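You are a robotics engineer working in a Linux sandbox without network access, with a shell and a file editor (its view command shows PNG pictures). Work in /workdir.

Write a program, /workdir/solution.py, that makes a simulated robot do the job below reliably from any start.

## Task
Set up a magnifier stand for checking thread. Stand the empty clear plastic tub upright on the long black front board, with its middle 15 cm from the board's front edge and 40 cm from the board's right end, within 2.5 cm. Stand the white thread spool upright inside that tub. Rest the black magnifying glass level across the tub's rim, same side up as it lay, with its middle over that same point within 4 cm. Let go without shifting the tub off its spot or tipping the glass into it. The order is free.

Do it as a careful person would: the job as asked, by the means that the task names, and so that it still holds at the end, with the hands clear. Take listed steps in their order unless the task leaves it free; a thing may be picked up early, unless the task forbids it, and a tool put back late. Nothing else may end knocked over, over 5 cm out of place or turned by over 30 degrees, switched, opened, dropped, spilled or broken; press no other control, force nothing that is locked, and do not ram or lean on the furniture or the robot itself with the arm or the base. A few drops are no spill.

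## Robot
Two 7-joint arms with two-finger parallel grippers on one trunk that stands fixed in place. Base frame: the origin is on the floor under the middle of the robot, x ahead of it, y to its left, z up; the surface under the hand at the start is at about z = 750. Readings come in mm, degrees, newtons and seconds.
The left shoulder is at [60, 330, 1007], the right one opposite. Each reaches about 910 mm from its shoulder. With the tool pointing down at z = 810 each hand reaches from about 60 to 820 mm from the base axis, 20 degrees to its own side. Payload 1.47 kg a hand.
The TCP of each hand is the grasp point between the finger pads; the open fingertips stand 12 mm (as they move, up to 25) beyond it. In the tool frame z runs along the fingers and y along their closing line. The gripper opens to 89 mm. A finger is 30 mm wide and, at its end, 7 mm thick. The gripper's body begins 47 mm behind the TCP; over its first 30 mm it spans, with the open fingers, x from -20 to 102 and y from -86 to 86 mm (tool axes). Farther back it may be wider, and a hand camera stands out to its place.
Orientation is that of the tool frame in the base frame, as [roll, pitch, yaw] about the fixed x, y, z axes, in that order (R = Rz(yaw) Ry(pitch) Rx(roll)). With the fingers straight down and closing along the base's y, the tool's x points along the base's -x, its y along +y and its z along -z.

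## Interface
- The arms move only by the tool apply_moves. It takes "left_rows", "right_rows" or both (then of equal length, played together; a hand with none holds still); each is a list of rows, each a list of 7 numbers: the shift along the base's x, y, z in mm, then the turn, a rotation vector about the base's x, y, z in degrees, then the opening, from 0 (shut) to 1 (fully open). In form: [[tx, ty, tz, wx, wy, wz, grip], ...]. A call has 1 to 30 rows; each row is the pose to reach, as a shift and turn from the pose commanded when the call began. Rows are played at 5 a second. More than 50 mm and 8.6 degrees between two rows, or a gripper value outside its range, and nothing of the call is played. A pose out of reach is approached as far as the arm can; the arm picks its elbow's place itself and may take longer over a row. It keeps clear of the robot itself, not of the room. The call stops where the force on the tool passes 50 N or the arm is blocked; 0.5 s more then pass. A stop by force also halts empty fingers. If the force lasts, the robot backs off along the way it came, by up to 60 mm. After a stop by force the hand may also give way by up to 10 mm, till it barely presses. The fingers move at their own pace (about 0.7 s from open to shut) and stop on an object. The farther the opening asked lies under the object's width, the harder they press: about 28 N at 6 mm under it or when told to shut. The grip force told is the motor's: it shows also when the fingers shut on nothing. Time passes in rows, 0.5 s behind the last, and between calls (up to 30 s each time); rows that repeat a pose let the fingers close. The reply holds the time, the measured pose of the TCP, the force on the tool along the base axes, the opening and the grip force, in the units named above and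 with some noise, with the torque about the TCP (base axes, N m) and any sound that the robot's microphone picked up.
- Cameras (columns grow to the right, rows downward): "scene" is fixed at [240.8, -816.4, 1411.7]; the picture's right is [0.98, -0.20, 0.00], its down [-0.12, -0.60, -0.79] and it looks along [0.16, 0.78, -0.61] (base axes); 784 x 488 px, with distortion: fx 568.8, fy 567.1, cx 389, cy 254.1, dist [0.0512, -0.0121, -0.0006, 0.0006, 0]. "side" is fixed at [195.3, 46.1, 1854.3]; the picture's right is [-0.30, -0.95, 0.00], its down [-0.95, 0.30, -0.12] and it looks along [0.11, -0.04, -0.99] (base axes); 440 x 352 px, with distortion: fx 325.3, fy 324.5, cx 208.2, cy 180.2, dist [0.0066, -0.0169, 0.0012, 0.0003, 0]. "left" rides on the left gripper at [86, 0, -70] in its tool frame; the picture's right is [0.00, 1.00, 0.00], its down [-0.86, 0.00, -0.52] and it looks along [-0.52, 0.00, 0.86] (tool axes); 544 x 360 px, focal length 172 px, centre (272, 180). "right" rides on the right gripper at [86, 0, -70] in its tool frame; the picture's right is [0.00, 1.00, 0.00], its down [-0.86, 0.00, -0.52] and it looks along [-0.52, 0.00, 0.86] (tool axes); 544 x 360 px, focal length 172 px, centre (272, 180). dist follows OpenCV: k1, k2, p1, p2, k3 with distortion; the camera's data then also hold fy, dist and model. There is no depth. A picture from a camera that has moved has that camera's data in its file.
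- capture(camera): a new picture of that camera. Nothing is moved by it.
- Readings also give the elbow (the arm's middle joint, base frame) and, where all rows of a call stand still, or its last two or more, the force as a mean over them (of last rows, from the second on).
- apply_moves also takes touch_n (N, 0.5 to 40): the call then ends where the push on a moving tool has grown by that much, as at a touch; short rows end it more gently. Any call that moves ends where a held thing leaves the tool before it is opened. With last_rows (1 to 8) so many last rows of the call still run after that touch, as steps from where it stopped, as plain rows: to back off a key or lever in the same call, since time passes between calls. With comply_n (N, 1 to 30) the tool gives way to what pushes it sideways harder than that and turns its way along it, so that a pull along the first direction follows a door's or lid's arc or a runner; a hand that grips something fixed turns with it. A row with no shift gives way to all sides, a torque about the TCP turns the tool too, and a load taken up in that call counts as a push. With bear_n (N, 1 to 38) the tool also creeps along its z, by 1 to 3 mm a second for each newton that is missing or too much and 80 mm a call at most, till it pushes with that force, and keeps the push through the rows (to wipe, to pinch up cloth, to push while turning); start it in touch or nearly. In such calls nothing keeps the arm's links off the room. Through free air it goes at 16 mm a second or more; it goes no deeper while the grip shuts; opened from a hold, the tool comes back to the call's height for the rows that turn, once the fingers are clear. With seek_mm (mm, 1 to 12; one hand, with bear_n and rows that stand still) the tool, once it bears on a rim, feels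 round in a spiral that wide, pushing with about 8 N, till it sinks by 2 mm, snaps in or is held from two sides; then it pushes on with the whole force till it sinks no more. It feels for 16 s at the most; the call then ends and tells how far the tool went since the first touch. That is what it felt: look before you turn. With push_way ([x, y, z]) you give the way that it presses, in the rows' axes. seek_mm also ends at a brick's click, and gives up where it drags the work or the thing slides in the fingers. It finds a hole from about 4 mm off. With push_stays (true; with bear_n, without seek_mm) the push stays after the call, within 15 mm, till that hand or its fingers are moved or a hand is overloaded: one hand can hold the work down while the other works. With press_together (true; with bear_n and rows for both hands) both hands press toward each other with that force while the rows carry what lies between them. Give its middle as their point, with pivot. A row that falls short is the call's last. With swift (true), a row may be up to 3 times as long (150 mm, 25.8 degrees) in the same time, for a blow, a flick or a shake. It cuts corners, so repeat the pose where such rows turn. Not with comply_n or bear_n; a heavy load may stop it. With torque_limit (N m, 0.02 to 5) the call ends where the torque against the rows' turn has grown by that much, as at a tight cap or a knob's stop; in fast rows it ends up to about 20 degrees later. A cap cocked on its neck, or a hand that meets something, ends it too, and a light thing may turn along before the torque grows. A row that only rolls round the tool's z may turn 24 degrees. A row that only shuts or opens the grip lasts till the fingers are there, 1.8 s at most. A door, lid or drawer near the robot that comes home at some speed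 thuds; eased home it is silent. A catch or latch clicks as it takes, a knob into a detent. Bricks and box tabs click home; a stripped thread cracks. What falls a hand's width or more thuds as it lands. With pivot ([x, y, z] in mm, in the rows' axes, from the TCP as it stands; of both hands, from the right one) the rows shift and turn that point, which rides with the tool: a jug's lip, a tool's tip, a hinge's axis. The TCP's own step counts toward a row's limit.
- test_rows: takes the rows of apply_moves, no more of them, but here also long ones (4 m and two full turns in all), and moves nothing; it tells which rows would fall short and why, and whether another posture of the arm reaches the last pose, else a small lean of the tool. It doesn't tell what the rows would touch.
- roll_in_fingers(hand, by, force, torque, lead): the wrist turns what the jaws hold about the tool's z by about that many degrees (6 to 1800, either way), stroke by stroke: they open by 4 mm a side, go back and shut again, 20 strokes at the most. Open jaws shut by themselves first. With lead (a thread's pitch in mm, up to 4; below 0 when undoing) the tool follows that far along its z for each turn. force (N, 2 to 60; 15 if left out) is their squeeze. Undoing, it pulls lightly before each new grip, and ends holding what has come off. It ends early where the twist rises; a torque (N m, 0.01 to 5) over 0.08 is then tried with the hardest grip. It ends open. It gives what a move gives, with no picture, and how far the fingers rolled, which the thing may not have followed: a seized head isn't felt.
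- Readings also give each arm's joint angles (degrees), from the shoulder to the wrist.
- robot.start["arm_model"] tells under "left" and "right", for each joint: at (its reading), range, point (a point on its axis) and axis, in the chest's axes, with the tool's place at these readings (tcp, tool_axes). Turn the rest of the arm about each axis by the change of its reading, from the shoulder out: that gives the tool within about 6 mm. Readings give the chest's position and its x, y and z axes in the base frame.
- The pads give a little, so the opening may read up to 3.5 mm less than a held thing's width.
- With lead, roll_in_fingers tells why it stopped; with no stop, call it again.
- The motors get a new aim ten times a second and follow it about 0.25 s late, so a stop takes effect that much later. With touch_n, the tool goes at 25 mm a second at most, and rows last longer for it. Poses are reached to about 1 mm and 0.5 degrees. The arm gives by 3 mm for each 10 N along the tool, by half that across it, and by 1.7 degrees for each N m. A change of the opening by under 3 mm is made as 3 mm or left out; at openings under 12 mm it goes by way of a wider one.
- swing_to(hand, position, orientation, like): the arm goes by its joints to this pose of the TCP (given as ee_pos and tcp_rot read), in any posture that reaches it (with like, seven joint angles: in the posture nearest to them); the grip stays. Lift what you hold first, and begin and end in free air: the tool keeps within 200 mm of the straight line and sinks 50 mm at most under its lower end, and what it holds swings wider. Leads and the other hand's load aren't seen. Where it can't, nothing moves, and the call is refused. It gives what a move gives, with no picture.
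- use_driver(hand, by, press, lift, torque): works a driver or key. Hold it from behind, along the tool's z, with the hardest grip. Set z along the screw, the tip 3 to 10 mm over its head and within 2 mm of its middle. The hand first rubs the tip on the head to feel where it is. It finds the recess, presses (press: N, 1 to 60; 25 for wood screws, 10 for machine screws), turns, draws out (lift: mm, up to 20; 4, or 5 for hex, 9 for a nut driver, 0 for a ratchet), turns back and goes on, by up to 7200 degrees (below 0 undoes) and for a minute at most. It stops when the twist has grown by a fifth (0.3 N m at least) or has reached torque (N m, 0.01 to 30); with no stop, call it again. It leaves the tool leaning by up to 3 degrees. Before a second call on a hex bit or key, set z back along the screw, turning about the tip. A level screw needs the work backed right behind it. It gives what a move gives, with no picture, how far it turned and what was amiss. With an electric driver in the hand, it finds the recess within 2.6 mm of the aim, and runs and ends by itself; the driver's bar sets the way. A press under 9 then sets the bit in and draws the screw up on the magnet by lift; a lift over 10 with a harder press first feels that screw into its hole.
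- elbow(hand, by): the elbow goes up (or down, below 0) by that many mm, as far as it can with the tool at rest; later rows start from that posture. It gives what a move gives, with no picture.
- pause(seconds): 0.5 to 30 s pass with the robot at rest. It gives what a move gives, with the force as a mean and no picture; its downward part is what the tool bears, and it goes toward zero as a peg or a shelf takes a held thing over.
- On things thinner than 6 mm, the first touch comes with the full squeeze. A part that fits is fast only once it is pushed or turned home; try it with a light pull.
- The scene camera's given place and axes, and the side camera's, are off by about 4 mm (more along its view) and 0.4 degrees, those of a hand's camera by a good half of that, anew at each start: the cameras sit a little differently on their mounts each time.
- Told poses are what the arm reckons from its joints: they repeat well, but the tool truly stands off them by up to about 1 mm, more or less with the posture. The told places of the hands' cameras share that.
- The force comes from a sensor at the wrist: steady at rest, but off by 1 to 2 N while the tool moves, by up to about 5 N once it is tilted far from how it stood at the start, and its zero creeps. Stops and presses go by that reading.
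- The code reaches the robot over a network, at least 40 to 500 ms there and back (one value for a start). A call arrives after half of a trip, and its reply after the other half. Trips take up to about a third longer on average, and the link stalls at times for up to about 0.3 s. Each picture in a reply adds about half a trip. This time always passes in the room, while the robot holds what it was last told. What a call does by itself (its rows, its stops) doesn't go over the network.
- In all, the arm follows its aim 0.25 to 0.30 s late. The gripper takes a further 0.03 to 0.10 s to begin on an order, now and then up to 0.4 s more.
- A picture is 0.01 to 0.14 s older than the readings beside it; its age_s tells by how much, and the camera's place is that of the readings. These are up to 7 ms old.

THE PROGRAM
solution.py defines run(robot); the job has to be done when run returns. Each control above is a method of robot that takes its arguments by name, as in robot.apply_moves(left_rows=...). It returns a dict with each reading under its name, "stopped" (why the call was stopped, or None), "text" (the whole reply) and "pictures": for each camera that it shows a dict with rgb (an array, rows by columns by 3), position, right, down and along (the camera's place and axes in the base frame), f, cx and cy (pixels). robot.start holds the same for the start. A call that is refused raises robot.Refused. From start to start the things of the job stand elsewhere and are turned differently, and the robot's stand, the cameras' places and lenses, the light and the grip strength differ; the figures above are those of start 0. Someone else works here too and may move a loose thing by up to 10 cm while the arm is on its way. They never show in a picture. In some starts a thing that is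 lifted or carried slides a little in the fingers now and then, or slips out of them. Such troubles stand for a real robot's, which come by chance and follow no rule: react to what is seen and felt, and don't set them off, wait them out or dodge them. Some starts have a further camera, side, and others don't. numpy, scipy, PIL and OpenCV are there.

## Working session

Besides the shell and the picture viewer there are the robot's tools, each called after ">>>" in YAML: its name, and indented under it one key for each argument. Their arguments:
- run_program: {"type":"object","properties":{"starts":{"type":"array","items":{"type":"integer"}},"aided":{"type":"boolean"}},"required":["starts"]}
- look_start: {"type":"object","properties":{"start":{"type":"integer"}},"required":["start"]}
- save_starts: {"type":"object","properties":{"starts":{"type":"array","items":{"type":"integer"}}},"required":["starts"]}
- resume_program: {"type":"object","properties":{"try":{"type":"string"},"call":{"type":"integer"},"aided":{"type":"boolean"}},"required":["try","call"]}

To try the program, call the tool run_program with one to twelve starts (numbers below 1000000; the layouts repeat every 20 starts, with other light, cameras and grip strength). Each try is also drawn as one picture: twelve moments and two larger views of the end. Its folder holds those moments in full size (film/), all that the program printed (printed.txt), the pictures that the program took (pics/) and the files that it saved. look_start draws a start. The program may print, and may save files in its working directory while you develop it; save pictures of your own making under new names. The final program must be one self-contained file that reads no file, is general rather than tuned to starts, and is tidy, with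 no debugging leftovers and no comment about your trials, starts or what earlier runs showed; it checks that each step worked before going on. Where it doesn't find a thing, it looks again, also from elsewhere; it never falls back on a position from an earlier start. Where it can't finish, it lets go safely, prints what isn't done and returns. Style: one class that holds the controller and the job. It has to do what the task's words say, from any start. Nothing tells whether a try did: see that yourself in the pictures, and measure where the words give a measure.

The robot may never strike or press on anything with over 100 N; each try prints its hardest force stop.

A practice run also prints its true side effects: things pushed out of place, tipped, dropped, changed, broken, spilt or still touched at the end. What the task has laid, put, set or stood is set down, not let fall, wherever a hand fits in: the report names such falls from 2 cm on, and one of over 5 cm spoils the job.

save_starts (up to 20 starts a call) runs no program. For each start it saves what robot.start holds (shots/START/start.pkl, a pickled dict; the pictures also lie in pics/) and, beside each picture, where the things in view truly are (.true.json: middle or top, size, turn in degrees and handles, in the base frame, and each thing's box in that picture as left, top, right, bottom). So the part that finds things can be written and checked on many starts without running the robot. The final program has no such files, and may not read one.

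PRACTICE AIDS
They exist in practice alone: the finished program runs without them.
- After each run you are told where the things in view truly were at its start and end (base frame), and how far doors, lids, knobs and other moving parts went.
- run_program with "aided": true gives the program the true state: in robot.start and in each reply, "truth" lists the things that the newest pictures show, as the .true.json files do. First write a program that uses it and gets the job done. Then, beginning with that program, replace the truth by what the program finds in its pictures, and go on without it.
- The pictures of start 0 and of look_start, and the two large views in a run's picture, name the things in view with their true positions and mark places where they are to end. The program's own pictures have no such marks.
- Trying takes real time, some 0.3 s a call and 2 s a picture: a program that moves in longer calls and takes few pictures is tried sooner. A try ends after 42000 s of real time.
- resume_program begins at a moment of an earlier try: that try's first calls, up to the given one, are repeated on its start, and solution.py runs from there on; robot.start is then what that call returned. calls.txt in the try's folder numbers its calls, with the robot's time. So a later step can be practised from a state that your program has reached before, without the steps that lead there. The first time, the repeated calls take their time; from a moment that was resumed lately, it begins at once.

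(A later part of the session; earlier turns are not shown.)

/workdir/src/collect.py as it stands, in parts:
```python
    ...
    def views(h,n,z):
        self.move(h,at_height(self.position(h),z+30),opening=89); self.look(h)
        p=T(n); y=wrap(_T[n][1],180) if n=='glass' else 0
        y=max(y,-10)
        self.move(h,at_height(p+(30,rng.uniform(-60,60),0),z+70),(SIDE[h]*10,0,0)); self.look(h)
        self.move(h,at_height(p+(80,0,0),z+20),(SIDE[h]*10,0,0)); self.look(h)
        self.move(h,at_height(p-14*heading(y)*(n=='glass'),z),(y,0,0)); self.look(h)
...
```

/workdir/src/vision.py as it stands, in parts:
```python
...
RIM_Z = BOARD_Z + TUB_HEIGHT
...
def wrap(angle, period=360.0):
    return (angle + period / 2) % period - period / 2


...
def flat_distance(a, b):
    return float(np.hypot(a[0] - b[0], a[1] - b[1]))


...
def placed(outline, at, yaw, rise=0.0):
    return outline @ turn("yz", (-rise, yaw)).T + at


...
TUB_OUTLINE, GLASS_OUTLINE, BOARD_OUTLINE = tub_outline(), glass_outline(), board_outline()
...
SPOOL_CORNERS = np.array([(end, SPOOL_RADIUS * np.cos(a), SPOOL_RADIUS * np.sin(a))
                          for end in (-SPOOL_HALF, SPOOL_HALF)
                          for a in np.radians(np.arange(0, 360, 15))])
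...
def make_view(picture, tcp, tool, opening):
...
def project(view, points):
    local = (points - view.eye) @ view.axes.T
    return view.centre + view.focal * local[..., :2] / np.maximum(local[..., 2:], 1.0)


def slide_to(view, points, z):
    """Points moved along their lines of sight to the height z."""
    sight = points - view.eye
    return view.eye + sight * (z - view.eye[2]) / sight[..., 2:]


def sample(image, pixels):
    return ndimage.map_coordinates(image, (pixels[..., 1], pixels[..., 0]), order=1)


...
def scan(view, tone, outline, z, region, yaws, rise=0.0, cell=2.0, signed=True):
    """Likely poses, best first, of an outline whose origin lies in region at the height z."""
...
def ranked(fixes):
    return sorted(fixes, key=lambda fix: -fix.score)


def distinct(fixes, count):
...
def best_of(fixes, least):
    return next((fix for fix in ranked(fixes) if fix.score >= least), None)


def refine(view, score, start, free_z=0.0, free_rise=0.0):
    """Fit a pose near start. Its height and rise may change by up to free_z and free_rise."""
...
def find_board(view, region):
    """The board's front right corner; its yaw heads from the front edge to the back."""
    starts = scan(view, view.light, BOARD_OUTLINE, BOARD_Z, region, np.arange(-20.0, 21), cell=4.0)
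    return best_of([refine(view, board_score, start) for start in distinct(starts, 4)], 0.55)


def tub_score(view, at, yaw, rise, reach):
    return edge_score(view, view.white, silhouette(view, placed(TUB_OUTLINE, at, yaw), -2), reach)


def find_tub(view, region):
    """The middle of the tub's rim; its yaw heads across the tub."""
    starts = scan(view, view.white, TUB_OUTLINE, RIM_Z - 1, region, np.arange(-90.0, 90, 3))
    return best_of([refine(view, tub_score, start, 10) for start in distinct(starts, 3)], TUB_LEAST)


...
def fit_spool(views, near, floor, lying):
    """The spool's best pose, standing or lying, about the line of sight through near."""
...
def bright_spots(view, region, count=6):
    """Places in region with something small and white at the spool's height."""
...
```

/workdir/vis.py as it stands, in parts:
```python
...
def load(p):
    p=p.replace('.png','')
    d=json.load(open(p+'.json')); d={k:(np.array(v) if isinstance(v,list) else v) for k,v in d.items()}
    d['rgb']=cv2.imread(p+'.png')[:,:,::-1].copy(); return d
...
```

View /workdir/start0/pics/000_scene.png

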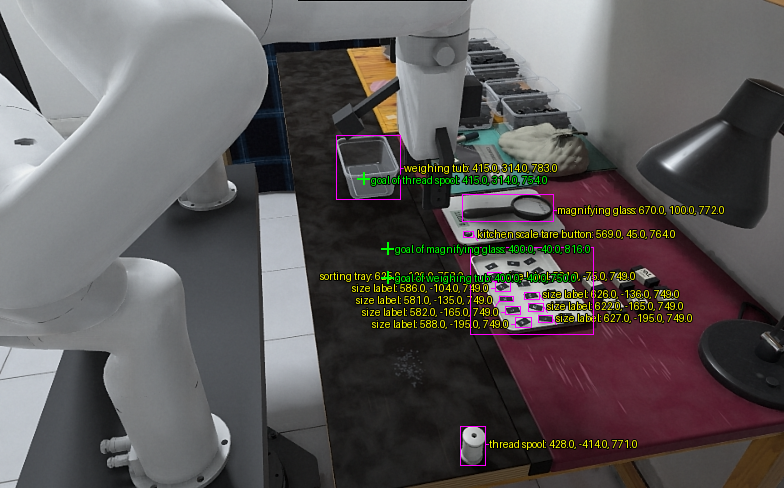

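```bash
cd /workdir; cat > offt.py <<'EOF'
import sys,pickle,time,glob; sys.path.insert(0,'src')
from vision import *
A=np.array
for f in sys.argv[1:]:
    V=pickle.load(open(f+'/views.pkl','rb'))
    for k,(p,a,T) in enumerate(V):
        v=make_view(p,*a); b=A(T['board'][0],float)
        reg=(b[:2]+(0,0),b[:2]+(300,1100))
        out=f'{f[-7:]} {k:2d} tcp {a[0].round()} w{a[2]:.0f}'
        if k==0:
            fx=find_board(v,(A([100,-700]),A([450,-200]))); out+=' BOARD '+(str((fx.at-b).round(1))+' %.1f %.2f'%(fx.yaw,fx.score) if fx else 'none')
        if 'tub' in T:
            t=A(T['tub'][0])+(0,0,32); t0=time.time()
            fx=find_tub(v,reg); e=fx.at-t
            px=project(v,placed(TUB_OUTLINE,t,T['tub'][1])).mean(1); seen=(sample(v.clear,px)>.99).mean()
            out+=' | TUB seen %.2f d %3.0f err %4.0f %4.0f %3.0f yaw %4.1f s %.2f %.1fs'%(seen,flat_distance(t,v.eye),*e,wrap(fx.yaw-T['tub'][1],180),fx.score,time.time()-t0)+(' BAD' if np.hypot(*e[:2])>10 else '')
        print(out,flush=True)
EOF
(python offt.py runs/006_start{1,2,6,13} > v/o1.txt 2>&1 & python offt.py runs/007_start{3,4,25,7,10} > v/o2.txt 2>&1; wait); cat v/o1.txt v/o2.txt | cut -c1-150
```

```text
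_start1  0 tcp [ 319. -380.  990.] w89 BOARD [-0.5 -0.2  0. ] -0.1 0.60 | TUB seen 0.00 d 698 err  105 -472  -3 yaw 89.7 s 0.30 1.2s BAD
_start1  1 tcp [400. 280. 980.] w89 | TUB seen 1.00 d  84 err    1   -4   7 yaw -0.1 s 0.79 1.1s
_start1  2 tcp [698. 540. 892.] w45 | TUB seen 0.00 d 338 err   98  263  -2 yaw -0.0 s 0.12 1.1s BAD
_start1  3 tcp [643. 532. 883.] w45 | TUB seen 0.36 d 407 err  -58  -51  -8 yaw -89.0 s 0.39 1.2s BAD
_start2  0 tcp [ 320. -380.  990.] w89 BOARD [ 1.6 -1.1  0. ] -0.4 0.85 | TUB seen 0.00 d 590 err  178 -407 -10 yaw  0.4 s 0.40 1.2s BAD
_start2  1 tcp [400. 280. 980.] w89 | TUB seen 1.00 d 138 err   -1   -0   7 yaw -0.5 s 0.81 1.1s
_start2  2 tcp [500. 208. 883.] w45 | TUB seen 0.89 d 118 err    5    0   2 yaw -0.1 s 0.75 1.1s
_start2  3 tcp [492. 207. 814.] w0 | TUB seen 0.56 d 122 err   -4    8  -3 yaw  0.2 s 0.47 1.1s
_start2  4 tcp [511. -92. 832.] w0 | TUB seen 0.24 d 351 err   59 -170  -1 yaw -0.8 s 0.38 1.1s BAD
_start2  5 tcp [525. -92. 889.] w40 | TUB seen 0.24 d 356 err   19 -144  -0 yaw -0.4 s 0.30 1.1s BAD
_start2  6 tcp [ 549. -238.  860.] w70 | TUB seen 0.00 d 376 err  213 -348   2 yaw -0.5 s 0.34 1.1s BAD
_start2  7 tcp [ 547. -239.  788.] w27 | TUB seen 0.00 d 377 err  187 -396  -2 yaw  1.5 s 0.15 1.1s BAD
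_start6  0 tcp [ 320. -380.  990.] w89 BOARD [ 0.  -2.7  0. ] -0.0 0.83 | TUB seen 0.00 d 746 err   62 -505  -1 yaw  0.2 s 0.51 1.2s BAD
_start6  1 tcp [400. 280. 980.] w89 | TUB seen 0.81 d 224 err   -3   -1   4 yaw -0.4 s 0.68 1.2s
_start6  2 tcp [598. 334. 882.] w45 | TUB seen 0.89 d 117 err    1    3   0 yaw  0.2 s 0.77 1.1s
_start6  3 tcp [588. 338. 814.] w4 | TUB seen 0.64 d 107 err    2    3  -1 yaw -0.2 s 0.59 1.2s
_start6  4 tcp [506. -42. 832.] w4 | TUB seen 0.64 d 107 err   -5    2 -19 yaw -0.7 s 0.45 1.1s
_start6  5 tcp [522. -42. 892.] w40 | TUB seen 0.91 d 116 err    1    4   1 yaw -0.0 s 0.79 1.1s
_start6  6 tcp [ 501. -388.  861.] w70 | TUB seen 0.00 d 327 err  130 -215   0 yaw  0.2 s 0.33 1.1s BAD
_start6  7 tcp [ 500. -387.  788.] w27 | TUB seen 0.00 d 326 err  108 -282   4 yaw -89.8 s 0.11 1.1s BAD
_start6  8 tcp [453. -43. 872.] w27 | TUB seen 0.86 d  85 err   -3   -2   5 yaw -0.1 s 0.73 1.1s
_start6  9 tcp [452. -43. 901.] w50 | TUB seen 0.86 d  86 err   -4   -2   5 yaw -0.1 s 0.79 1.1s
_start6 10 tcp [599. 100. 931.] w89 | TUB seen 0.39 d 161 err    4    6   1 yaw -0.4 s 0.45 1.1s
_start6 11 tcp [711.  99. 860.] w89 | TUB seen 0.00 d 229 err  135   11  -1 yaw -89.1 s 0.13 1.1s BAD
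_start6 12 tcp [709. 100. 790.] w19 | TUB seen 0.00 d 227 err  142   29  -5 yaw 89.7 s 0.13 1.1s BAD
_start6 13 tcp [439. -43. 868.] w19 | TUB seen 0.85 d  99 err    0    0  -1 yaw -0.5 s 0.69 1.1s
_start6 14 tcp [478.  36. 929.] w89 | TUB seen 1.00 d 103 err    1    3   2 yaw -0.1 s 0.73 1.0s
start13  0 tcp [ 320. -380.  989.] w89 BOARD [-2.9  3.2  0. ] 0.1 0.84 | TUB seen 0.00 d 562 err  123 -381   4 yaw -1.6 s 0.45 1.1s BAD
start13  1 tcp [399. 280. 980.] w89 | TUB seen 1.00 d 147 err   -5    2   6 yaw  0.0 s 0.83 1.0s
start13  2 tcp [487. 182. 883.] w45 | TUB seen 0.90 d 114 err    2   -2   2 yaw  0.0 s 0.79 1.0s
start13  3 tcp [479. 179. 814.] w4 | TUB seen 0.62 d 110 err   -2   -2  -0 yaw  0.1 s 0.58 0.9s
start13  4 tcp [452. -87. 832.] w5 | TUB seen 0.63 d 126 err   -1   -2  -1 yaw -0.4 s 0.61 1.0s
start13  5 tcp [467. -86. 911.] w40 | TUB seen 0.89 d 135 err    3   -2   3 yaw  0.5 s 0.81 1.1s
start13  6 tcp [260. -85. 859.] w70 | TUB seen 0.63 d 218 err   -8    0   1 yaw  0.6 s 0.55 1.1s
start13  7 tcp [262. -90. 788.] w27 | TUB seen 0.00 d 216 err -113  -17   0 yaw -65.1 s 0.12 1.0s BAD
start13  8 tcp [397. -72. 872.] w27 | TUB seen 0.86 d  83 err   -5   -0   1 yaw  0.0 s 0.71 1.1s
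start13  9 tcp [396. -72. 900.] w50 | TUB seen 0.87 d  83 err   -6   -0   2 yaw  0.1 s 0.79 1.1s
start13 10 tcp [547. 101. 930.] w89 | TUB seen 0.33 d 183 err    0    2  -1 yaw -0.1 s 0.38 1.1s
start13 11 tcp [656.  48. 861.] w89 | TUB seen 0.00 d 212 err  162  118  -1 yaw 89.9 s 0.21 1.0s BAD
start13 12 tcp [654.  50. 790.] w20 | TUB seen 0.00 d 212 err  149  230  -1 yaw 89.4 s 0.12 1.1s BAD
start13 13 tcp [382. -71. 868.] w20 | TUB seen 0.85 d  97 err   -4   -0   1 yaw  0.0 s 0.68 1.1s
start13 14 tcp [422.   9. 929.] w89 | TUB seen 1.00 d  95 err   -2    2   4 yaw  0.3 s 0.72 1.2s
_start3  0 tcp [ 290. -300. 1000.] w89 BOARD [2.4 1.7 0. ] 0.2 0.81 | TUB seen 0.00 d 694 err -117 -595  10 yaw -0.4 s 0.28 1.2s BAD
_start3  1 tcp [ 355. -272.  871.] w70 | TUB seen 0.00 d 636 err  133 -393  -3 yaw -87.5 s 0.38 1.1s BAD
_start3  2 tcp [ 355. -273.  786.] w70 | TUB seen 0.00 d 636 err  -82 -543  -2 yaw  1.8 s 0.06 1.1s BAD
_start3  3 tcp [ 385. -220.  870.] w70 | TUB seen 0.00 d 579 err  142 -379  -2 yaw -89.9 s 0.44 1.1s BAD
_start3  4 tcp [ 385. -221.  786.] w70 | TUB seen 0.00 d 580 err  -94 -524  -1 yaw -77.2 s 0.09 1.1s BAD
_start3  5 tcp [ 370. -240.  804.] w27 | TUB seen 0.00 d 559 err  -84 -620  -1 yaw  8.8 s 0.13 1.1s BAD
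_start3  6 tcp [ 370. -240.  890.] w89 | TUB seen 0.00 d 559 err  140 -551  -2 yaw  1.7 s 0.33 1.1s BAD
_start3  7 tcp [ 439. -245.  931.] w89 | TUB seen 0.00 d 596 err  138 -395  -2 yaw -1.3 s 0.29 1.1s BAD
_start3  8 tcp [ 488. -296.  880.] w89 | TUB seen 0.00 d 644 err  140 -545   3 yaw -0.2 s 0.31 1.1s BAD
_start3  9 tcp [ 408. -294.  860.] w89 | TUB seen 0.00 d 663 err  113 -547  -5 yaw -1.6 s 0.34 1.1s BAD
_start3 10 tcp [570.  51. 931.] w89 | TUB seen 0.00 d 323 err   80 -146   1 yaw -0.1 s 0.24 1.2s BAD
_start3 11 tcp [655.  50. 848.] w46 | TUB seen 0.00 d 354 err  153 -317  -2 yaw -87.7 s 0.23 1.1s BAD
_start3 12 tcp [656.  50. 790.] w46 | TUB seen 0.00 d 354 err  136 -407  -2 yaw 88.8 s 0.13 1.1s BAD
_start3 13 tcp [544.  64. 890.] w89 | TUB seen 0.00 d 311 err   68 -119   1 yaw  0.7 s 0.21 1.1s BAD
_start3 14 tcp [586. 106. 930.] w89 | TUB seen 0.18 d 290 err   86  -62  -4 yaw -0.1 s 0.27 1.2s BAD
_start3 15 tcp [638.  66. 881.] w89 | TUB seen 0.00 d 346 err   99 -148 -10 yaw  0.4 s 0.15 1.2s BAD
_start3 16 tcp [542.  65. 859.] w89 | TUB seen 0.00 d 309 err  125 -486   3 yaw 87.1 s 0.21 1.1s BAD
_start3 17 tcp [543.  65. 848.] w46 | TUB seen 0.00 d 310 err  126 -449  -0 yaw 87.0 s 0.27 1.1s BAD
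_start3 18 tcp [543.  64. 788.] w46 | TUB seen 0.00 d 310 err  141 -308  -1 yaw  0.1 s 0.12 1.0s BAD
_start3 19 tcp [ 391. -110.  890.] w88 | TUB seen 0.00 d 544 err  142 -519   0 yaw  0.0 s 0.41 1.1s BAD
_start3 20 tcp [420. -85. 930.] w88 | TUB seen 0.21 d 470 err  136 -106  -2 yaw  0.2 s 0.28 1.1s BAD
_start3 21 tcp [ 471. -110.  880.] w88 | TUB seen 0.00 d 490 err  135 -376   5 yaw -0.3 s 0.26 1.1s BAD
_start3 22 tcp [ 381. -120.  860.] w88 | TUB seen 0.00 d 555 err -103 -401  -7 yaw  0.0 s 0.27 1.1s BAD
_start3 23 tcp [ 380. -121.  836.] w46 | TUB seen 0.00 d 555 err   99 -486   1 yaw  0.5 s 0.26 1.0s BAD
_start3 24 tcp [ 380. -120.  776.] w46 | TUB seen 0.00 d 555 err  -24 -488   0 yaw 89.6 s 0.13 1.1s BAD
_start3 25 tcp [393. 341. 930.] w89 | TUB seen 0.97 d 105 err    1   -3   8 yaw  0.4 s 0.70 1.1s
_start3 26 tcp [441. 290. 970.] w89 | TUB seen 1.00 d 103 err    2   -4   9 yaw  0.0 s 0.71 1.1s
_start3 27 tcp [489. 342. 920.] w89 | TUB seen 0.83 d  37 err    5   -2   5 yaw  0.7 s 0.64 1.0s
_start3 28 tcp [396. 340. 900.] w89 | TUB seen 0.92 d 102 err    1   -3   7 yaw  0.6 s 0.68 1.1s
_start3 29 tcp [396. 340. 903.] w46 | TUB seen 0.82 d 102 err    3   -5  -8 yaw -0.3 s 0.46 1.0s
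_start3 30 tcp [396. 341. 842.] w46 | TUB seen 0.77 d 102 err    3    4  -2 yaw -0.3 s 0.51 1.0s
_start3 31 tcp [342. 363. 941.] w88 | TUB seen 0.95 d 155 err   -1   -3   8 yaw  0.0 s 0.72 0.9s
_start3 32 tcp [408. 384. 979.] w88 | TUB seen 1.00 d  88 err    0   -2  10 yaw -0.4 s 0.77 1.0s
_start3 33 tcp [457. 360. 931.] w88 | TUB seen 1.00 d  44 err    2   -3   7 yaw -0.1 s 0.73 1.1s
_start3 34 tcp [362. 357. 910.] w88 | TUB seen 0.86 d 135 err    4   -5 -10 yaw -0.0 s 0.41 1.1s
_start4  0 tcp [ 290. -300. 1000.] w89 BOARD [3.6 2.  0. ] 0.0 0.84 | TUB seen 0.12 d 654 err -126 -606  -6 yaw -0.3 s 0.29 1.1s BAD
_start4  1 tcp [ 299. -257.  870.] w70 | TUB seen 0.00 d 596 err -132 -570   0 yaw -0.4 s 0.30 1.1s BAD
_start4  2 tcp [ 300. -256.  786.] w70 | TUB seen 0.00 d 594 err -141 -592   1 yaw -0.1 s 0.12 1.1s BAD
_start4  3 tcp [ 384. -275.  869.] w70 | TUB seen 0.00 d 589 err  115 -461  -5 yaw  3.3 s 0.30 1.1s BAD
_start4  4 tcp [ 384. -275.  787.] w70 | TUB seen 0.00 d 589 err -113 -526  -3 yaw -89.6 s 0.11 1.1s BAD
_start4  5 tcp [ 370. -140.  806.] w27 | TUB seen 0.00 d 419 err  -60 -441   1 yaw -82.9 s 0.11 1.1s BAD
_start4  6 tcp [ 371. -141.  890.] w89 | TUB seen 0.00 d 418 err  122 -408  -5 yaw  2.4 s 0.33 1.1s BAD
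_start4  7 tcp [ 421. -114.  930.] w89 | TUB seen 0.00 d 424 err  120 -249  -2 yaw -1.7 s 0.31 1.1s BAD
_start4  8 tcp [ 471. -117.  880.] w89 | TUB seen 0.00 d 420 err  120 -376   2 yaw  0.0 s 0.30 1.1s BAD
_start4  9 tcp [ 392. -117.  860.] w89 | TUB seen 0.00 d 449 err   94 -377   5 yaw -0.1 s 0.37 1.1s BAD
_start4 10 tcp [570. 150. 931.] w89 | TUB seen 0.36 d 179 err    1   -4  -2 yaw -0.1 s 0.38 1.1s
_start4 11 tcp [655. 151. 848.] w46 | TUB seen 0.00 d 222 err  109 -305   1 yaw -87.8 s 0.14 1.1s BAD
_start4 12 tcp [656. 150. 788.] w46 | TUB seen 0.00 d 224 err  120  -57  -0 yaw 88.1 s 0.12 1.1s BAD
_start4 13 tcp [559. 165. 890.] w89 | TUB seen 0.31 d 161 err  111   -1  -3 yaw -0.7 s 0.31 1.1s BAD
_start4 14 tcp [602. 216. 930.] w89 | TUB seen 0.39 d 150 err    2   -6   3 yaw -0.6 s 0.42 1.1s
_start4 15 tcp [652. 165. 880.] w89 | TUB seen 0.00 d 222 err   62  -78   3 yaw -0.3 s 0.20 1.1s BAD
_start4 16 tcp [557. 164. 859.] w89 | TUB seen 0.22 d 160 err   51  -63   2 yaw -1.4 s 0.15 1.1s BAD
_start4 17 tcp [559. 166. 848.] w46 | TUB seen 0.19 d 160 err  109 -296   2 yaw 88.8 s 0.28 1.0s BAD
_start4 18 tcp [558. 164. 788.] w46 | TUB seen 0.00 d 160 err   99 -312  -4 yaw -1.0 s 0.17 1.0s BAD
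_start4 19 tcp [390. -10. 889.] w89 | TUB seen 0.14 d 398 err  127 -373  -3 yaw -1.4 s 0.40 1.0s BAD
_start4 20 tcp [421. -22. 930.] w89 | TUB seen 0.62 d 364 err   -3  -13   4 yaw -0.5 s 0.59 1.1s BAD
_start4 21 tcp [470. -11. 881.] w89 | TUB seen 0.21 d 344 err  119 -229   1 yaw -0.3 s 0.26 1.1s BAD
_start4 22 tcp [379. -18. 860.] w89 | TUB seen 0.00 d 407 err  110 -207  -1 yaw  2.5 s 0.36 1.1s BAD
_start4 23 tcp [380. -20. 836.] w46 | TUB seen 0.00 d 408 err   80 -363   0 yaw  0.1 s 0.30 1.0s BAD
_start4 24 tcp [380. -20. 775.] w46 | TUB seen 0.00 d 407 err  -43 -355   1 yaw 89.7 s 0.11 1.0s BAD
_start4 25 tcp [407. 305. 930.] w89 | TUB seen 0.99 d 104 err   -5   -3   5 yaw  0.0 s 0.71 1.0s
_start4 26 tcp [455. 342. 970.] w89 | TUB seen 1.00 d  54 err   -3   -3   7 yaw -0.0 s 0.73 1.0s
_start4 27 tcp [505. 306. 920.] w89 | TUB seen 0.81 d  26 err    0   -2   1 yaw  0.4 s 0.62 1.0s
_start4 28 tcp [411. 305. 900.] w89 | TUB seen 0.90 d 100 err   -4   -3   3 yaw  0.1 s 0.67 1.0s
_start4 29 tcp [411. 305. 902.] w46 | TUB seen 0.84 d  99 err   -3   -3   4 yaw -0.1 s 0.65 1.0s
_start4 30 tcp [412. 305. 841.] w46 | TUB seen 0.80 d 100 err   -5   -3   1 yaw -0.3 s 0.56 1.0s
_start4 31 tcp [357. 316. 940.] w88 | TUB seen 0.96 d 158 err   -5   -4   5 yaw  0.2 s 0.70 1.1s
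_start4 32 tcp [423. 360. 980.] w88 | TUB seen 1.00 d  94 err   -3   -3   7 yaw  0.3 s 0.77 1.1s
_start4 33 tcp [473. 314. 930.] w88 | TUB seen 1.00 d  44 err   -1   -3   4 yaw -0.0 s 0.73 1.1s
_start4 34 tcp [379. 309. 910.] w88 | TUB seen 0.88 d 136 err   -4   -4   4 yaw -0.2 s 0.71 1.1s
start25  0 tcp [ 290. -300. 1000.] w89 BOARD [ 0.6 -0.4  0. ] 0.5 0.84 | TUB seen 0.00 d 803 err  -92 -437 -10 yaw 78.1 s 0.22 1.3s BAD
start25  1 tcp [ 547. -163.  870.] w70 | TUB seen 0.00 d 614 err  149 -594   4 yaw  0.2 s 0.34 1.1s BAD
start25  2 tcp [ 547. -163.  785.] w70 | TUB seen 0.00 d 615 err   98 -631   1 yaw  1.7 s 0.17 1.1s BAD
start25  3 tcp [ 420. -141.  805.] w14 | TUB seen 0.00 d 559 err   95 -586  -2 yaw  2.4 s 0.16 1.1s BAD
start25  4 tcp [ 420. -139.  890.] w89 | TUB seen 0.00 d 558 err  153 -553  -6 yaw  2.3 s 0.32 1.1s BAD
start25  5 tcp [ 481. -102.  930.] w89 | TUB seen 0.00 d 556 err  148 -457  -6 yaw  0.5 s 0.25 1.2s BAD
start25  6 tcp [ 532. -157.  880.] w89 | TUB seen 0.00 d 608 err  149 -537  -2 yaw  0.1 s 0.33 1.1s BAD
start25  7 tcp [ 450. -157.  860.] w89 | TUB seen 0.00 d 629 err  119 -437  -5 yaw  0.3 s 0.36 1.1s BAD
start25  8 tcp [620. 151. 930.] w89 | TUB seen 0.00 d 328 err   91 -144   0 yaw -0.4 s 0.20 1.1s BAD
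start25  9 tcp [705. 150. 849.] w46 | TUB seen 0.00 d 360 err  135 -453   1 yaw -88.7 s 0.14 1.1s BAD
start25 10 tcp [705. 150. 787.] w46 | TUB seen 0.00 d 360 err  146 -204   0 yaw 85.6 s 0.10 1.1s BAD
start25 11 tcp [610. 164. 890.] w89 | TUB seen 0.02 d 344 err   87  -93   2 yaw -1.3 s 0.24 1.1s BAD
start25 12 tcp [651. 194. 930.] w89 | TUB seen 0.04 d 312 err  100 -106  -0 yaw -0.9 s 0.21 1.1s BAD
start25 13 tcp [700. 168. 879.] w89 | TUB seen 0.00 d 357 err   89 -230   5 yaw -0.4 s 0.21 1.1s BAD
start25 14 tcp [608. 164. 860.] w89 | TUB seen 0.00 d 341 err  149 -465  -5 yaw 88.9 s 0.26 1.1s BAD
start25 15 tcp [608. 165. 848.] w46 | TUB seen 0.00 d 341 err  140 -462  -3 yaw -88.2 s 0.25 1.1s BAD
start25 16 tcp [607. 164. 789.] w46 | TUB seen 0.00 d 342 err   62 -238   0 yaw -0.1 s 0.13 1.1s BAD
start25 17 tcp [440. -10. 890.] w89 | TUB seen 0.00 d 550 err  160 -524  -4 yaw -0.5 s 0.44 1.2s BAD
start25 18 tcp [468.  -2. 930.] w89 | TUB seen 0.12 d 487 err  149 -516  -6 yaw  0.2 s 0.27 1.1s BAD
start25 19 tcp [518.  -6. 880.] w89 | TUB seen 0.00 d 487 err  145 -376   3 yaw -1.2 s 0.27 1.1s BAD
start25 20 tcp [431. -18. 861.] w89 | TUB seen 0.00 d 558 err   97 -551   0 yaw 88.0 s 0.26 1.2s BAD
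start25 21 tcp [429. -19. 836.] w46 | TUB seen 0.00 d 558 err  113 -458  -1 yaw -0.6 s 0.28 1.1s BAD
start25 22 tcp [430. -19. 775.] w46 | TUB seen 0.00 d 559 err   -8 -493   1 yaw 89.6 s 0.14 1.1s BAD
start25 23 tcp [433. 419. 929.] w89 | TUB seen 0.92 d 117 err    2   -0   4 yaw  1.3 s 0.65 1.2s
start25 24 tcp [478. 444. 970.] w89 | TUB seen 1.00 d  66 err    2   -1   7 yaw  0.1 s 0.70 1.2s
start25 25 tcp [528. 422. 920.] w89 | TUB seen 0.89 d  59 err    4    1   3 yaw -0.1 s 0.66 1.1s
start25 26 tcp [434. 420. 900.] w89 | TUB seen 0.89 d 116 err    0   -1   4 yaw -0.0 s 0.66 1.1s
start25 27 tcp [435. 420. 902.] w46 | TUB seen 0.81 d 115 err    1   -1   4 yaw  0.3 s 0.66 1.1s
start25 28 tcp [434. 419. 842.] w46 | TUB seen 0.69 d 116 err    1    6  -2 yaw -0.7 s 0.50 1.1s
start25 29 tcp [380. 466. 940.] w89 | TUB seen 0.96 d 153 err   -2    0   6 yaw  0.1 s 0.75 1.2s
start25 30 tcp [444. 507. 980.] w89 | TUB seen 1.00 d  92 err    0    2   7 yaw -0.3 s 0.77 1.2s
start25 31 tcp [492. 467. 930.] w89 | TUB seen 1.00 d  42 err    2    1   5 yaw -0.1 s 0.73 1.1s
start25 32 tcp [399. 463. 911.] w89 | TUB seen 0.90 d 134 err   -1    0   5 yaw -0.2 s 0.73 1.2s
_start7  0 tcp [ 290. -300. 1000.] w89 BOARD [-0.1  0.4  0. ] -0.0 0.83 | TUB seen 0.00 d 670 err -115 -629  -2 yaw  0.1 s 0.27 1.1s BAD
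_start7  1 tcp [ 470. -206.  870.] w70 | TUB seen 0.00 d 530 err  131 -465   4 yaw -0.3 s 0.35 1.1s BAD
_start7  2 tcp [ 470. -206.  786.] w70 | TUB seen 0.00 d 531 err  120 -502   2 yaw 88.8 s 0.09 1.0s BAD
_start7  3 tcp [ 370. -140.  806.] w27 | TUB seen 0.00 d 435 err  132 -425  -5 yaw -88.3 s 0.13 1.0s BAD
_start7  4 tcp [ 370. -140.  890.] w89 | TUB seen 0.00 d 435 err  145 -426  -7 yaw  2.1 s 0.32 1.1s BAD
_start7  5 tcp [ 401. -194.  930.] w89 | TUB seen 0.00 d 525 err  132 -280  -6 yaw -0.9 s 0.31 1.0s BAD
_start7  6 tcp [ 450. -139.  880.] w89 | TUB seen 0.00 d 464 err  131 -404  -3 yaw -0.5 s 0.36 1.0s BAD
_start7  7 tcp [ 370. -139.  860.] w89 | TUB seen 0.00 d 493 err  101 -306  -5 yaw -0.8 s 0.36 1.1s BAD
_start7  8 tcp [570. 150. 931.] w89 | TUB seen 0.27 d 205 err   -2    5  -9 yaw -0.1 s 0.31 1.1s
_start7  9 tcp [655. 150. 847.] w46 | TUB seen 0.00 d 250 err  151 -189  -3 yaw 89.0 s 0.24 1.0s BAD
_start7 10 tcp [656. 149. 800.] w46 | TUB seen 0.00 d 252 err  143  -99   2 yaw 86.3 s 0.13 1.0s BAD
_start7 11 tcp [632. 191. 848.] w46 | TUB seen 0.00 d 205 err  150 -176  -4 yaw 88.5 s 0.25 1.1s BAD
_start7 12 tcp [630. 188. 788.] w46 | TUB seen 0.00 d 206 err  140 -150  -1 yaw 89.6 s 0.16 1.0s BAD
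_start7 13 tcp [533. 204. 890.] w89 | TUB seen 0.47 d 164 err   -0   -5   6 yaw -0.4 s 0.47 1.1s
_start7 14 tcp [575. 202. 930.] w89 | TUB seen 0.38 d 175 err    1   -4   6 yaw -0.3 s 0.39 1.1s
_start7 15 tcp [625. 207. 880.] w89 | TUB seen 0.00 d 199 err   67  -55  -0 yaw -0.3 s 0.21 1.1s BAD
_start7 16 tcp [532. 205. 861.] w89 | TUB seen 0.38 d 163 err   -0    1  -5 yaw -0.0 s 0.41 1.1s
_start7 17 tcp [531. 204. 847.] w46 | TUB seen 0.34 d 164 err   -0    2  -4 yaw -0.2 s 0.36 1.1s
_start7 18 tcp [531. 205. 788.] w46 | TUB seen 0.08 d 163 err  147 -121  -1 yaw -0.4 s 0.23 1.1s BAD
_start7 19 tcp [390. -10. 890.] w89 | TUB seen 0.52 d 404 err   -2   12   0 yaw -1.2 s 0.57 1.1s BAD
_start7 20 tcp [420.  -5. 930.] w89 | TUB seen 0.54 d 365 err   -1   -7   6 yaw -1.5 s 0.52 1.2s
_start7 21 tcp [470. -12. 879.] w89 | TUB seen 0.06 d 366 err  129 -371   8 yaw -0.4 s 0.28 1.2s BAD
_start7 22 tcp [378. -20. 860.] w89 | TUB seen 0.18 d 422 err  138 -261   1 yaw 89.1 s 0.33 1.2s BAD
_start7 23 tcp [379. -20. 836.] w46 | TUB seen 0.00 d 422 err   94 -384  -1 yaw -0.7 s 0.30 1.2s BAD
_start7 24 tcp [378. -20. 776.] w46 | TUB seen 0.00 d 421 err  -36 -474  -0 yaw 33.8 s 0.09 1.1s BAD
_start7 25 tcp [392. 353. 930.] w89 | TUB seen 1.00 d  99 err   -5   -0   8 yaw -0.9 s 0.73 1.2s
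_start7 26 tcp [438. 412. 970.] w89 | TUB seen 1.00 d  78 err   -4    2   8 yaw -0.9 s 0.72 1.1s
_start7 27 tcp [489. 358. 920.] w89 | TUB seen 0.73 d   4 err   -0   -6  -4 yaw  0.4 s 0.51 1.1s
_start7 28 tcp [393. 353. 900.] w89 | TUB seen 0.95 d  97 err   -4    0   6 yaw -0.5 s 0.65 1.2s
_start7 29 tcp [395. 353. 902.] w46 | TUB seen 0.84 d  95 err   -6    0   7 yaw -1.0 s 0.66 1.1s
_start7 30 tcp [395. 354. 843.] w46 | TUB seen 0.80 d  95 err  112  -89   1 yaw  1.1 s 0.34 1.2s BAD
_start7 31 tcp [340. 340. 940.] w89 | TUB seen 0.96 d 147 err   -7   -1   8 yaw -0.6 s 0.76 1.1s
_start7 32 tcp [397. 369. 979.] w89 | TUB seen 1.00 d  89 err   -5    1  10 yaw -0.7 s 0.78 1.1s
_start7 33 tcp [447. 336. 930.] w89 | TUB seen 1.00 d  44 err   -3   -1   7 yaw -0.7 s 0.74 1.1s
_start7 34 tcp [353. 332. 909.] w89 | TUB seen 0.86 d 135 err  145 -341  -8 yaw -3.3 s 0.43 1.1s BAD
start10  0 tcp [ 289. -300. 1000.] w89 BOARD [ 1.  -0.3  0. ] 0.1 0.76 | TUB seen 0.47 d 613 err  136 -442  -4 yaw  0.1 s 0.49 1.3s BAD
start10  1 tcp [ 494. -282.  870.] w70 | TUB seen 0.00 d 526 err  149 -437  -6 yaw -2.8 s 0.37 1.1s BAD
start10  2 tcp [ 495. -282.  786.] w70 | TUB seen 0.00 d 526 err   74 -502  -1 yaw 74.4 s 0.11 1.1s BAD
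start10  3 tcp [ 420. -240.  804.] w27 | TUB seen 0.00 d 453 err   59 -480  -0 yaw  2.8 s 0.11 1.1s BAD
start10  4 tcp [ 420. -240.  890.] w89 | TUB seen 0.00 d 454 err  138 -446  -4 yaw  1.7 s 0.32 1.1s BAD
start10  5 tcp [ 438. -233.  929.] w89 | TUB seen 0.00 d 486 err  125 -288  -2 yaw -0.5 s 0.32 1.1s BAD
start10  6 tcp [ 489. -252.  881.] w89 | TUB seen 0.00 d 497 err  148 -429  -5 yaw -2.6 s 0.42 1.1s BAD
start10  7 tcp [ 407. -251.  860.] w89 | TUB seen 0.00 d 526 err   93 -329  -3 yaw  0.2 s 0.34 1.1s BAD
start10  8 tcp [620.  50. 931.] w89 | TUB seen 0.25 d 220 err    5   -7  -1 yaw -0.7 s 0.31 1.0s
start10  9 tcp [706.  50. 848.] w46 | TUB seen 0.00 d 261 err  122 -346  -3 yaw 87.2 s 0.13 0.9s BAD
start10 10 tcp [706.  50. 787.] w46 | TUB seen 0.00 d 261 err  132  -98  -1 yaw 88.1 s 0.12 0.9s BAD
start10 11 tcp [613.  66. 890.] w89 | TUB seen 0.32 d 229 err    6   -9  -0 yaw -0.1 s 0.40 1.0s BAD
start10 12 tcp [654. 112. 930.] w89 | TUB seen 0.29 d 194 err    7   -4  -1 yaw  0.5 s 0.33 1.1s
start10 13 tcp [704.  70. 880.] w89 | TUB seen 0.00 d 258 err  132 -210   3 yaw -87.0 s 0.16 1.1s BAD
start10 14 tcp [611.  66. 861.] w89 | TUB seen 0.18 d 227 err  134 -355  -3 yaw -88.2 s 0.27 1.1s BAD
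start10 15 tcp [611.  64. 847.] w46 | TUB seen 0.12 d 229 err  129 -352  -4 yaw -88.2 s 0.26 1.1s BAD
start10 16 tcp [610.  65. 788.] w46 | TUB seen 0.00 d 227 err  118 -158   0 yaw -1.6 s 0.13 1.1s BAD
start10 17 tcp [ 440. -110.  890.] w89 | TUB seen 0.31 d 390 err   -2  -85   2 yaw -1.0 s 0.36 1.1s BAD
start10 18 tcp [654. 109. 930.] w89 | TUB seen 0.30 d 195 err    7   -6   1 yaw  0.4 s 0.34 1.1s
start10 19 tcp [703.  68. 879.] w89 | TUB seen 0.00 d 259 err  134 -209   5 yaw -88.4 s 0.18 1.1s BAD
start10 20 tcp [609.  64. 861.] w89 | TUB seen 0.19 d 227 err  129 -353   0 yaw -87.8 s 0.27 1.1s BAD
start10 21 tcp [610.  64. 848.] w46 | TUB seen 0.12 d 227 err  128 -352  -4 yaw -88.0 s 0.26 1.1s BAD
start10 22 tcp [609.  64. 789.] w46 | TUB seen 0.00 d 227 err   49 -176  -1 yaw -1.3 s 0.14 1.1s BAD
start10 23 tcp [446. 230. 930.] w89 | TUB seen 0.96 d 105 err   -0   -5   4 yaw  0.5 s 0.67 1.2s
start10 24 tcp [491. 193. 969.] w89 | TUB seen 1.00 d  95 err    3   -6   4 yaw  0.0 s 0.73 1.2s
start10 25 tcp [542. 232. 921.] w89 | TUB seen 0.83 d  39 err    5   -3  -0 yaw  0.3 s 0.64 1.2s
start10 26 tcp [446. 230. 900.] w89 | TUB seen 0.91 d 106 err    1   -5   1 yaw  0.2 s 0.67 1.2s
start10 27 tcp [447. 232. 902.] w46 | TUB seen 0.83 d 104 err    1   -5   1 yaw  0.3 s 0.68 1.2s
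start10 28 tcp [447. 231. 842.] w46 | TUB seen 0.77 d 104 err    0   -5  -1 yaw -0.2 s 0.56 1.2s
start10 29 tcp [394. 256. 940.] w89 | TUB seen 0.94 d 148 err   -1   -5   4 yaw  0.4 s 0.75 1.2s
start10 30 tcp [454. 236. 980.] w89 | TUB seen 1.00 d  94 err    2   -5   5 yaw  0.3 s 0.79 1.2s
start10 31 tcp [502. 250. 929.] w89 | TUB seen 1.00 d  43 err    4   -5   2 yaw  0.4 s 0.75 1.2s
start10 32 tcp [409. 246. 911.] w89 | TUB seen 0.88 d 134 err    0   -5   2 yaw  0.4 s 0.75 1.1s
```

```bash
cd /workdir; cat > data.py <<'EOF'
import sys,pickle,glob; sys.path.insert(0,'src')
import vision as V, numpy as np
from multiprocessing import Pool
A=lambda x: np.array(x,float)
def cases(pattern='runs/00[67]_start*'):
    for f in sorted(glob.glob(pattern)):
        for k,(p,a,T) in enumerate(pickle.load(open(f+'/views.pkl','rb'))):
            yield f[5:].replace('_start','s')+':%d'%k,p,a,T
def seen(v,pts): return float((V.sample(v.clear,V.project(v,pts))>.99).mean())
def pmap(f,items):
    with Pool(2) as P: return [r for r in P.map(f,list(items),chunksize=1) if r is not None]
EOF
cat > offs.py <<'EOF'
from data import *
from vision import *
def one(c):
    n,p,a,T=c
    if 'spool' not in T: return
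    v=make_view(p,*a); s=A(T['spool'][0]); tilt=T['spool'][2]; b=A(T['board'][0])
    if flat_distance(s,v.eye)>330 or 20<a[2]<35: return
    if seen(v,placed(SPOOL_CORNERS,s,0,90))<0.6: return
    lying=tilt>45; floor=754 if 'tub' in T and flat_distance(s,T['tub'][0])<60 else 750
    reg=(np.maximum(s[:2]-250,b[:2]-10),np.minimum(s[:2]+250,b[:2]+(290,1100)))
    fits=[fit_spool([v],q,floor,l) for q in bright_spots(v,reg) for l in (False,True)]
    near=[f for f in fits if flat_distance(f.at,s)<35]; far=[f.score for f in fits if flat_distance(f.at,s)>=35]
    good=best_of([f for f in near if (f.rise==0)==lying],-1); bad=best_of([f for f in near if (f.rise==0)!=lying],-1)
    if not good: return n+' MISSED'
    return '%-10s h%3d d%3d %s%s err %3.0f %3.0f s %.2f other %.2f false %.2f'%(n,v.eye[2]-s[2],flat_distance(s,v.eye),'L' if lying else 'S','T' if floor>750 else ' ',*(good.at-s)[:2],good.score,bad.score if bad else 0,max(far,default=0))+(' yaw %.0f true %s'%(good.yaw,T['spool'][1]) if lying else '')
print('\n'.join(pmap(one,cases())))
EOF
OMP_NUM_THREADS=1 python offs.py
```

```text
006s1:0    h290 d209 S  err  -4  -1 s 0.89 other 0.88 false 0.63
006s13:0   h289 d262 S  err  -4   4 s 0.83 other 0.82 false 0.37
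006s13:4   h131 d216 S  err  -0  -0 s 0.75 other 0.53 false 0.33
006s13:5   h209 d230 S  err   3  -1 s 0.71 other 0.69 false 0.50
006s13:6   h159 d 91 S  err  -3  -0 s 0.90 other 0.62 false 0.65
006s13:9   h196 d 88 ST err  -3  -0 s 0.87 other 0.58 false 0.60
006s13:13 MISSED
006s13:14  h225 d 99 ST err  -6   6 s 0.40 other 0.49 false 0.40
006s2:0    h290 d324 S  err   5  -0 s 0.89 other 0.87 false 0.65
006s2:6    h160 d 80 S  err   3  -1 s 0.89 other 0.65 false 0.49
006s6:0    h290 d262 S  err   1  -4 s 0.88 other 0.88 false 0.54
006s6:6    h161 d 84 S  err   0  -2 s 0.87 other 0.72 false 0.49
006s6:9    h196 d 85 ST err   1  -2 s 0.84 other 0.52 false 0.45
006s6:13 MISSED
006s6:14   h225 d100 ST err   2   3 s 0.56 other 0.48 false 0.47
007s10:0   h300 d290 S  err   1  -1 s 0.88 other 0.87 false 0.63
007s10:1   h170 d 84 S  err   1  -3 s 0.88 other 0.67 false 0.45
007s10:2   h 86 d 84 S  err   3  -3 s 0.85 other 0.48 false 0.41
007s10:4   h197 d 83 L  err   0  -3 s 0.88 other 0.44 false 0.45 yaw 46 true 136.0
007s10:5   h236 d 62 L  err   0  -2 s 0.89 other 0.42 false 0.44 yaw 46 true 136.0
007s10:6   h188 d 13 L  err   0  -3 s 0.87 other 0.53 false 0.51 yaw 46 true 136.0
007s10:7   h166 d 86 L  err   1  -3 s 0.87 other 0.43 false 0.53 yaw 46 true 136.0
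007s10:17  h196 d141 L  err   3  -3 s 0.88 other 0.32 false 0.51 yaw 45 true 136.0
007s25:1   h169 d 85 S  err  -1   0 s 0.88 other 0.64 false 0.52
007s25:2   h 85 d 85 S  err   0  -0 s 0.70 other 0.35 false 0.54
007s25:4   h189 d121 S  err  -1   1 s 0.89 other 0.83 false 0.51
007s25:5   h230 d 88 S  err  -1  -1 s 0.89 other 0.54 false 0.50
007s25:6   h179 d 16 S  err  -3  -0 s 0.87 other 0.29 false 0.56
007s25:7   h159 d 86 S  err  -2   0 s 0.88 other 0.66 false 0.49
007s25:17  h189 d 94 S  err   2   2 s 0.89 other 0.44 false 0.44
007s25:18  h229 d156 S  err   2  -1 s 0.89 other 0.84 false 0.54
007s25:19  h179 d137 S  err   1   0 s 0.88 other 0.75 false 0.41
007s25:20  h160 d 99 S  err   2   1 s 0.88 other 0.50 false 0.40
007s25:21  h135 d 99 S  err   1   1 s 0.86 other 0.59 false 0.35
007s3:0    h299 d152 S  err   2   2 s 0.83 other 0.84 false 0.44
007s3:1    h171 d 84 S  err   3   2 s 0.82 other 0.76 false 0.48
007s3:3    h170 d 85 S  err   2   2 s 0.81 other 0.75 false 0.50
007s3:4    h 86 d 84 S  err   6   2 s 0.71 other 0.55 false 0.42
007s3:6    h196 d150 L  err   4  -1 s 0.84 other 0.76 false 0.44 yaw 125 true 35.0
007s3:7    h237 d 83 L  err   2   1 s 0.84 other 0.71 false 0.44 yaw 125 true 35.0
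007s3:8    h187 d 15 L  err   0   2 s 0.83 other 0.55 false 0.51 yaw 125 true 35.0
007s3:9    h166 d 85 L  err  12  -8 s 0.56 other 0.44 false 0.41 yaw 135 true 35.0
007s3:19   h196 d140 L  err   6  -3 s 0.84 other 0.67 false 0.50 yaw 126 true 35.0
007s3:20   h236 d207 L  err   5  -7 s 0.84 other 0.64 false 0.50 yaw 125 true 35.0
007s3:21   h186 d170 L  err   5  -7 s 0.83 other 0.35 false 0.52 yaw 125 true 35.0
007s3:22   h167 d138 L  err   6  -4 s 0.82 other 0.68 false 0.48 yaw 125 true 35.0
007s3:23   h142 d139 L  err   6  -3 s 0.84 other 0.59 false 0.47 yaw 126 true 35.0
007s4:0    h299 d104 S  err   2  -1 s 0.89 other 0.59 false 0.54
007s4:1    h170 d 85 S  err   1  -1 s 0.89 other 0.69 false 0.46
007s4:3    h169 d 85 S  err   1  -1 s 0.89 other 0.59 false 0.65
007s4:4    h 87 d 84 S  err   1  -1 s 0.58 other 0.59 false 0.49
007s4:6    h196 d 91 L  err  -0  -2 s 0.87 other 0.38 false 0.48 yaw 48 true 138.0
007s4:7    h236 d 57 L  err   2  -1 s 0.88 other 0.46 false 0.48 yaw 48 true 138.0
007s4:8    h187 d 14 L  err   3  -2 s 0.84 other 0.41 false 0.51 yaw 47 true 138.0
007s4:9    h166 d 85 L  err   0  -1 s 0.86 other 0.37 false 0.57 yaw 47 true 138.0
007s4:19   h195 d 76 L  err  -0  -4 s 0.87 other 0.44 false 0.52 yaw 47 true 138.0
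007s4:20   h236 d 96 L  err  -1  -4 s 0.88 other 0.40 false 0.49 yaw 48 true 138.0
007s4:21   h187 d 90 L  err  -2  -4 s 0.86 other 0.37 false 0.52 yaw 47 true 138.0
007s4:22   h166 d 86 L  err  -0  -4 s 0.87 other 0.31 false 0.43 yaw 47 true 138.0
007s4:23   h143 d 84 L  err  -0  -4 s 0.85 other 0.29 false 0.53 yaw 47 true 138.0
007s4:24   h 82 d 84 L  err   0  -3 s 0.77 other 0.32 false 0.48 yaw 48 true 138.0
007s7:0    h299 d281 S  err  -1  -0 s 0.89 other 0.89 false 0.70
007s7:1    h170 d 84 S  err  -1   0 s 0.90 other 0.58 false 0.37
007s7:2    h 86 d 84 S  err  -1   0 s 0.86 other 0.51 false 0.45
007s7:4    h190 d 84 S  err  -1   1 s 0.90 other 0.58 false 0.50
007s7:5    h229 d 66 S  err  -2  -0 s 0.89 other 0.54 false 0.52
007s7:6    h180 d 16 S  err  -2  -0 s 0.89 other 0.42 false 0.48
007s7:7    h159 d 84 S  err  -1  -0 s 0.90 other 0.59 false 0.54
007s7:19   h190 d 98 S  err  -2  -4 s 0.88 other 0.48 false 0.42
007s7:20   h229 d123 S  err  -3  -2 s 0.89 other 0.70 false 0.45
007s7:21   h178 d114 S  err  -4  -1 s 0.87 other 0.68 false 0.46
007s7:22   h160 d 89 S  err  -2  -4 s 0.87 other 0.60 false 0.52
007s7:23   h135 d 89 S  err  -2  -4 s 0.86 other 0.61 false 0.45
007s7:24   h 75 d 89 S  err  -1  -4 s 0.55 other 0.53 false 0.42
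```

```bash
cd /workdir; cat > offt.py <<'EOF'
from data import *
from vision import *
def variants(v,reg):
    out={}
    for name,dz,cnt in (('z-1',-1,3),('z+4',4,3)):
        starts=scan(v,v.white,TUB_OUTLINE,RIM_Z+dz,reg,np.arange(-90.0,90,3))
        out[name]=best_of([refine(v,tub_score,s,10) for s in distinct(starts,cnt)],-1)
        r=ranked(f._replace(score=tub_score(v,*f[:3],1.8)) for f in starts[:60])
        out[name+'r']=best_of([refine(v,tub_score,s,10) for s in distinct(r,cnt)],-1)
        out[name+'2']=best_of([refine(v,tub_score,refine(v,tub_score,s),10) for s in distinct(r,cnt)],-1)
    return out
def one(c):
    n,p,a,T=c
    if 'tub' not in T: return
    v=make_view(p,*a); t=A(T['tub'][0])+(0,0,32); b=A(T['board'][0])
    if t[2]>822 or flat_distance(t,v.eye)>300: return
    s=seen(v,placed(TUB_OUTLINE,t,T['tub'][1]).mean(1))
    if s<0.55: return
    o=variants(v,(b[:2]+0,b[:2]+(300,1100)))
    return n,s,{k:(f.score,flat_distance(f.at,t),flat_distance(slide_to(v,f.at,RIM_Z),t),f.at[2]-t[2]) for k,f in o.items()}
R=pmap(one,cases())
for k in R[0][2]:
    M=A([r[2][k] for r in R]); best=A([max(x[0] for x in r[2].values()) for r in R])
    print(k,len(R),'mean score %.3f'%M[:,0].mean(),'subopt',[(R[i][0],round(M[i,0],2),round(best[i],2)) for i in np.nonzero(M[:,0]<best-0.05)[0]],'median err %.1f slid %.1f'%tuple(np.median(M[:,1:3],0)),'p90 %.1f %.1f'%tuple(np.percentile(M[:,1:3],90,axis=0)))
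EOF
OMP_NUM_THREADS=1 python offt.py
```

```text
z-1 72 mean score 0.680 subopt [('006s2:3', np.float64(0.47), np.float64(0.57)), ('007s3:29', np.float64(0.46), np.float64(0.67)), ('007s3:30', np.float64(0.51), np.float64(0.58)), ('007s3:34', np.float64(0.41), np.float64(0.69)), ('007s4:27', np.float64(0.62), np.float64(0.68)), ('007s7:27', np.float64(0.51), np.float64(0.66)), ('007s7:30', np.float64(0.34), np.float64(0.49)), ('007s7:34', np.float64(0.43), np.float64(0.75))] median err 4.5 slid 3.8 p90 6.4 6.4
z-1r 72 mean score 0.662 subopt [('006s2:3', np.float64(0.47), np.float64(0.57)), ('006s6:8', np.float64(0.45), np.float64(0.73)), ('006s6:9', np.float64(0.37), np.float64(0.79)), ('007s3:28', np.float64(0.37), np.float64(0.68)), ('007s3:29', np.float64(0.36), np.float64(0.67)), ('007s3:30', np.float64(0.51), np.float64(0.58)), ('007s3:33', np.float64(0.41), np.float64(0.73)), ('007s4:27', np.float64(0.62), np.float64(0.68)), ('007s7:30', np.float64(0.34), np.float64(0.49)), ('007s7:31', np.float64(0.49), np.float64(0.76)), ('007s7:33', np.float64(0.4), np.float64(0.74))] median err 4.7 slid 4.0 p90 41.9 40.2
z-12 72 mean score 0.665 subopt [('006s2:3', np.float64(0.48), np.float64(0.57)), ('006s6:8', np.float64(0.43), np.float64(0.73)), ('006s6:9', np.float64(0.37), np.float64(0.79)), ('007s3:28', np.float64(0.37), np.float64(0.68)), ('007s3:29', np.float64(0.37), np.float64(0.67)), ('007s3:30', np.float64(0.51), np.float64(0.58)), ('007s3:33', np.float64(0.41), np.float64(0.73)), ('007s7:30', np.float64(0.34), np.float64(0.49)), ('007s7:31', np.float64(0.49), np.float64(0.76)), ('007s7:33', np.float64(0.42), np.float64(0.74))] median err 4.7 slid 4.1 p90 41.6 40.8
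z+4 72 mean score 0.694 subopt [('006s13:3', np.float64(0.52), np.float64(0.59)), ('007s10:25', np.float64(0.57), np.float64(0.64)), ('007s10:28', np.float64(0.45), np.float64(0.56)), ('007s4:30', np.float64(0.47), np.float64(0.56)), ('007s7:27', np.float64(0.6), np.float64(0.66))] median err 3.9 slid 3.5 p90 6.0 5.2
z+4r 72 mean score 0.686 subopt [('006s13:3', np.float64(0.52), np.float64(0.59)), ('006s2:3', np.float64(0.35), np.float64(0.57)), ('006s6:13', np.float64(0.43), np.float64(0.69)), ('007s10:25', np.float64(0.57), np.float64(0.64)), ('007s10:28', np.float64(0.35), np.float64(0.56)), ('007s4:30', np.float64(0.47), np.float64(0.56)), ('007s7:27', np.float64(0.6), np.float64(0.66))] median err 4.1 slid 3.7 p90 6.2 5.5
z+42 72 mean score 0.685 subopt [('006s13:8', np.float64(0.61), np.float64(0.71)), ('006s2:3', np.float64(0.35), np.float64(0.57)), ('006s6:13', np.float64(0.33), np.float64(0.69)), ('007s10:28', np.float64(0.37), np.float64(0.56)), ('007s4:27', np.float64(0.62), np.float64(0.68)), ('007s4:30', np.float64(0.47), np.float64(0.56))] median err 4.1 slid 3.7 p90 6.3 5.9
```

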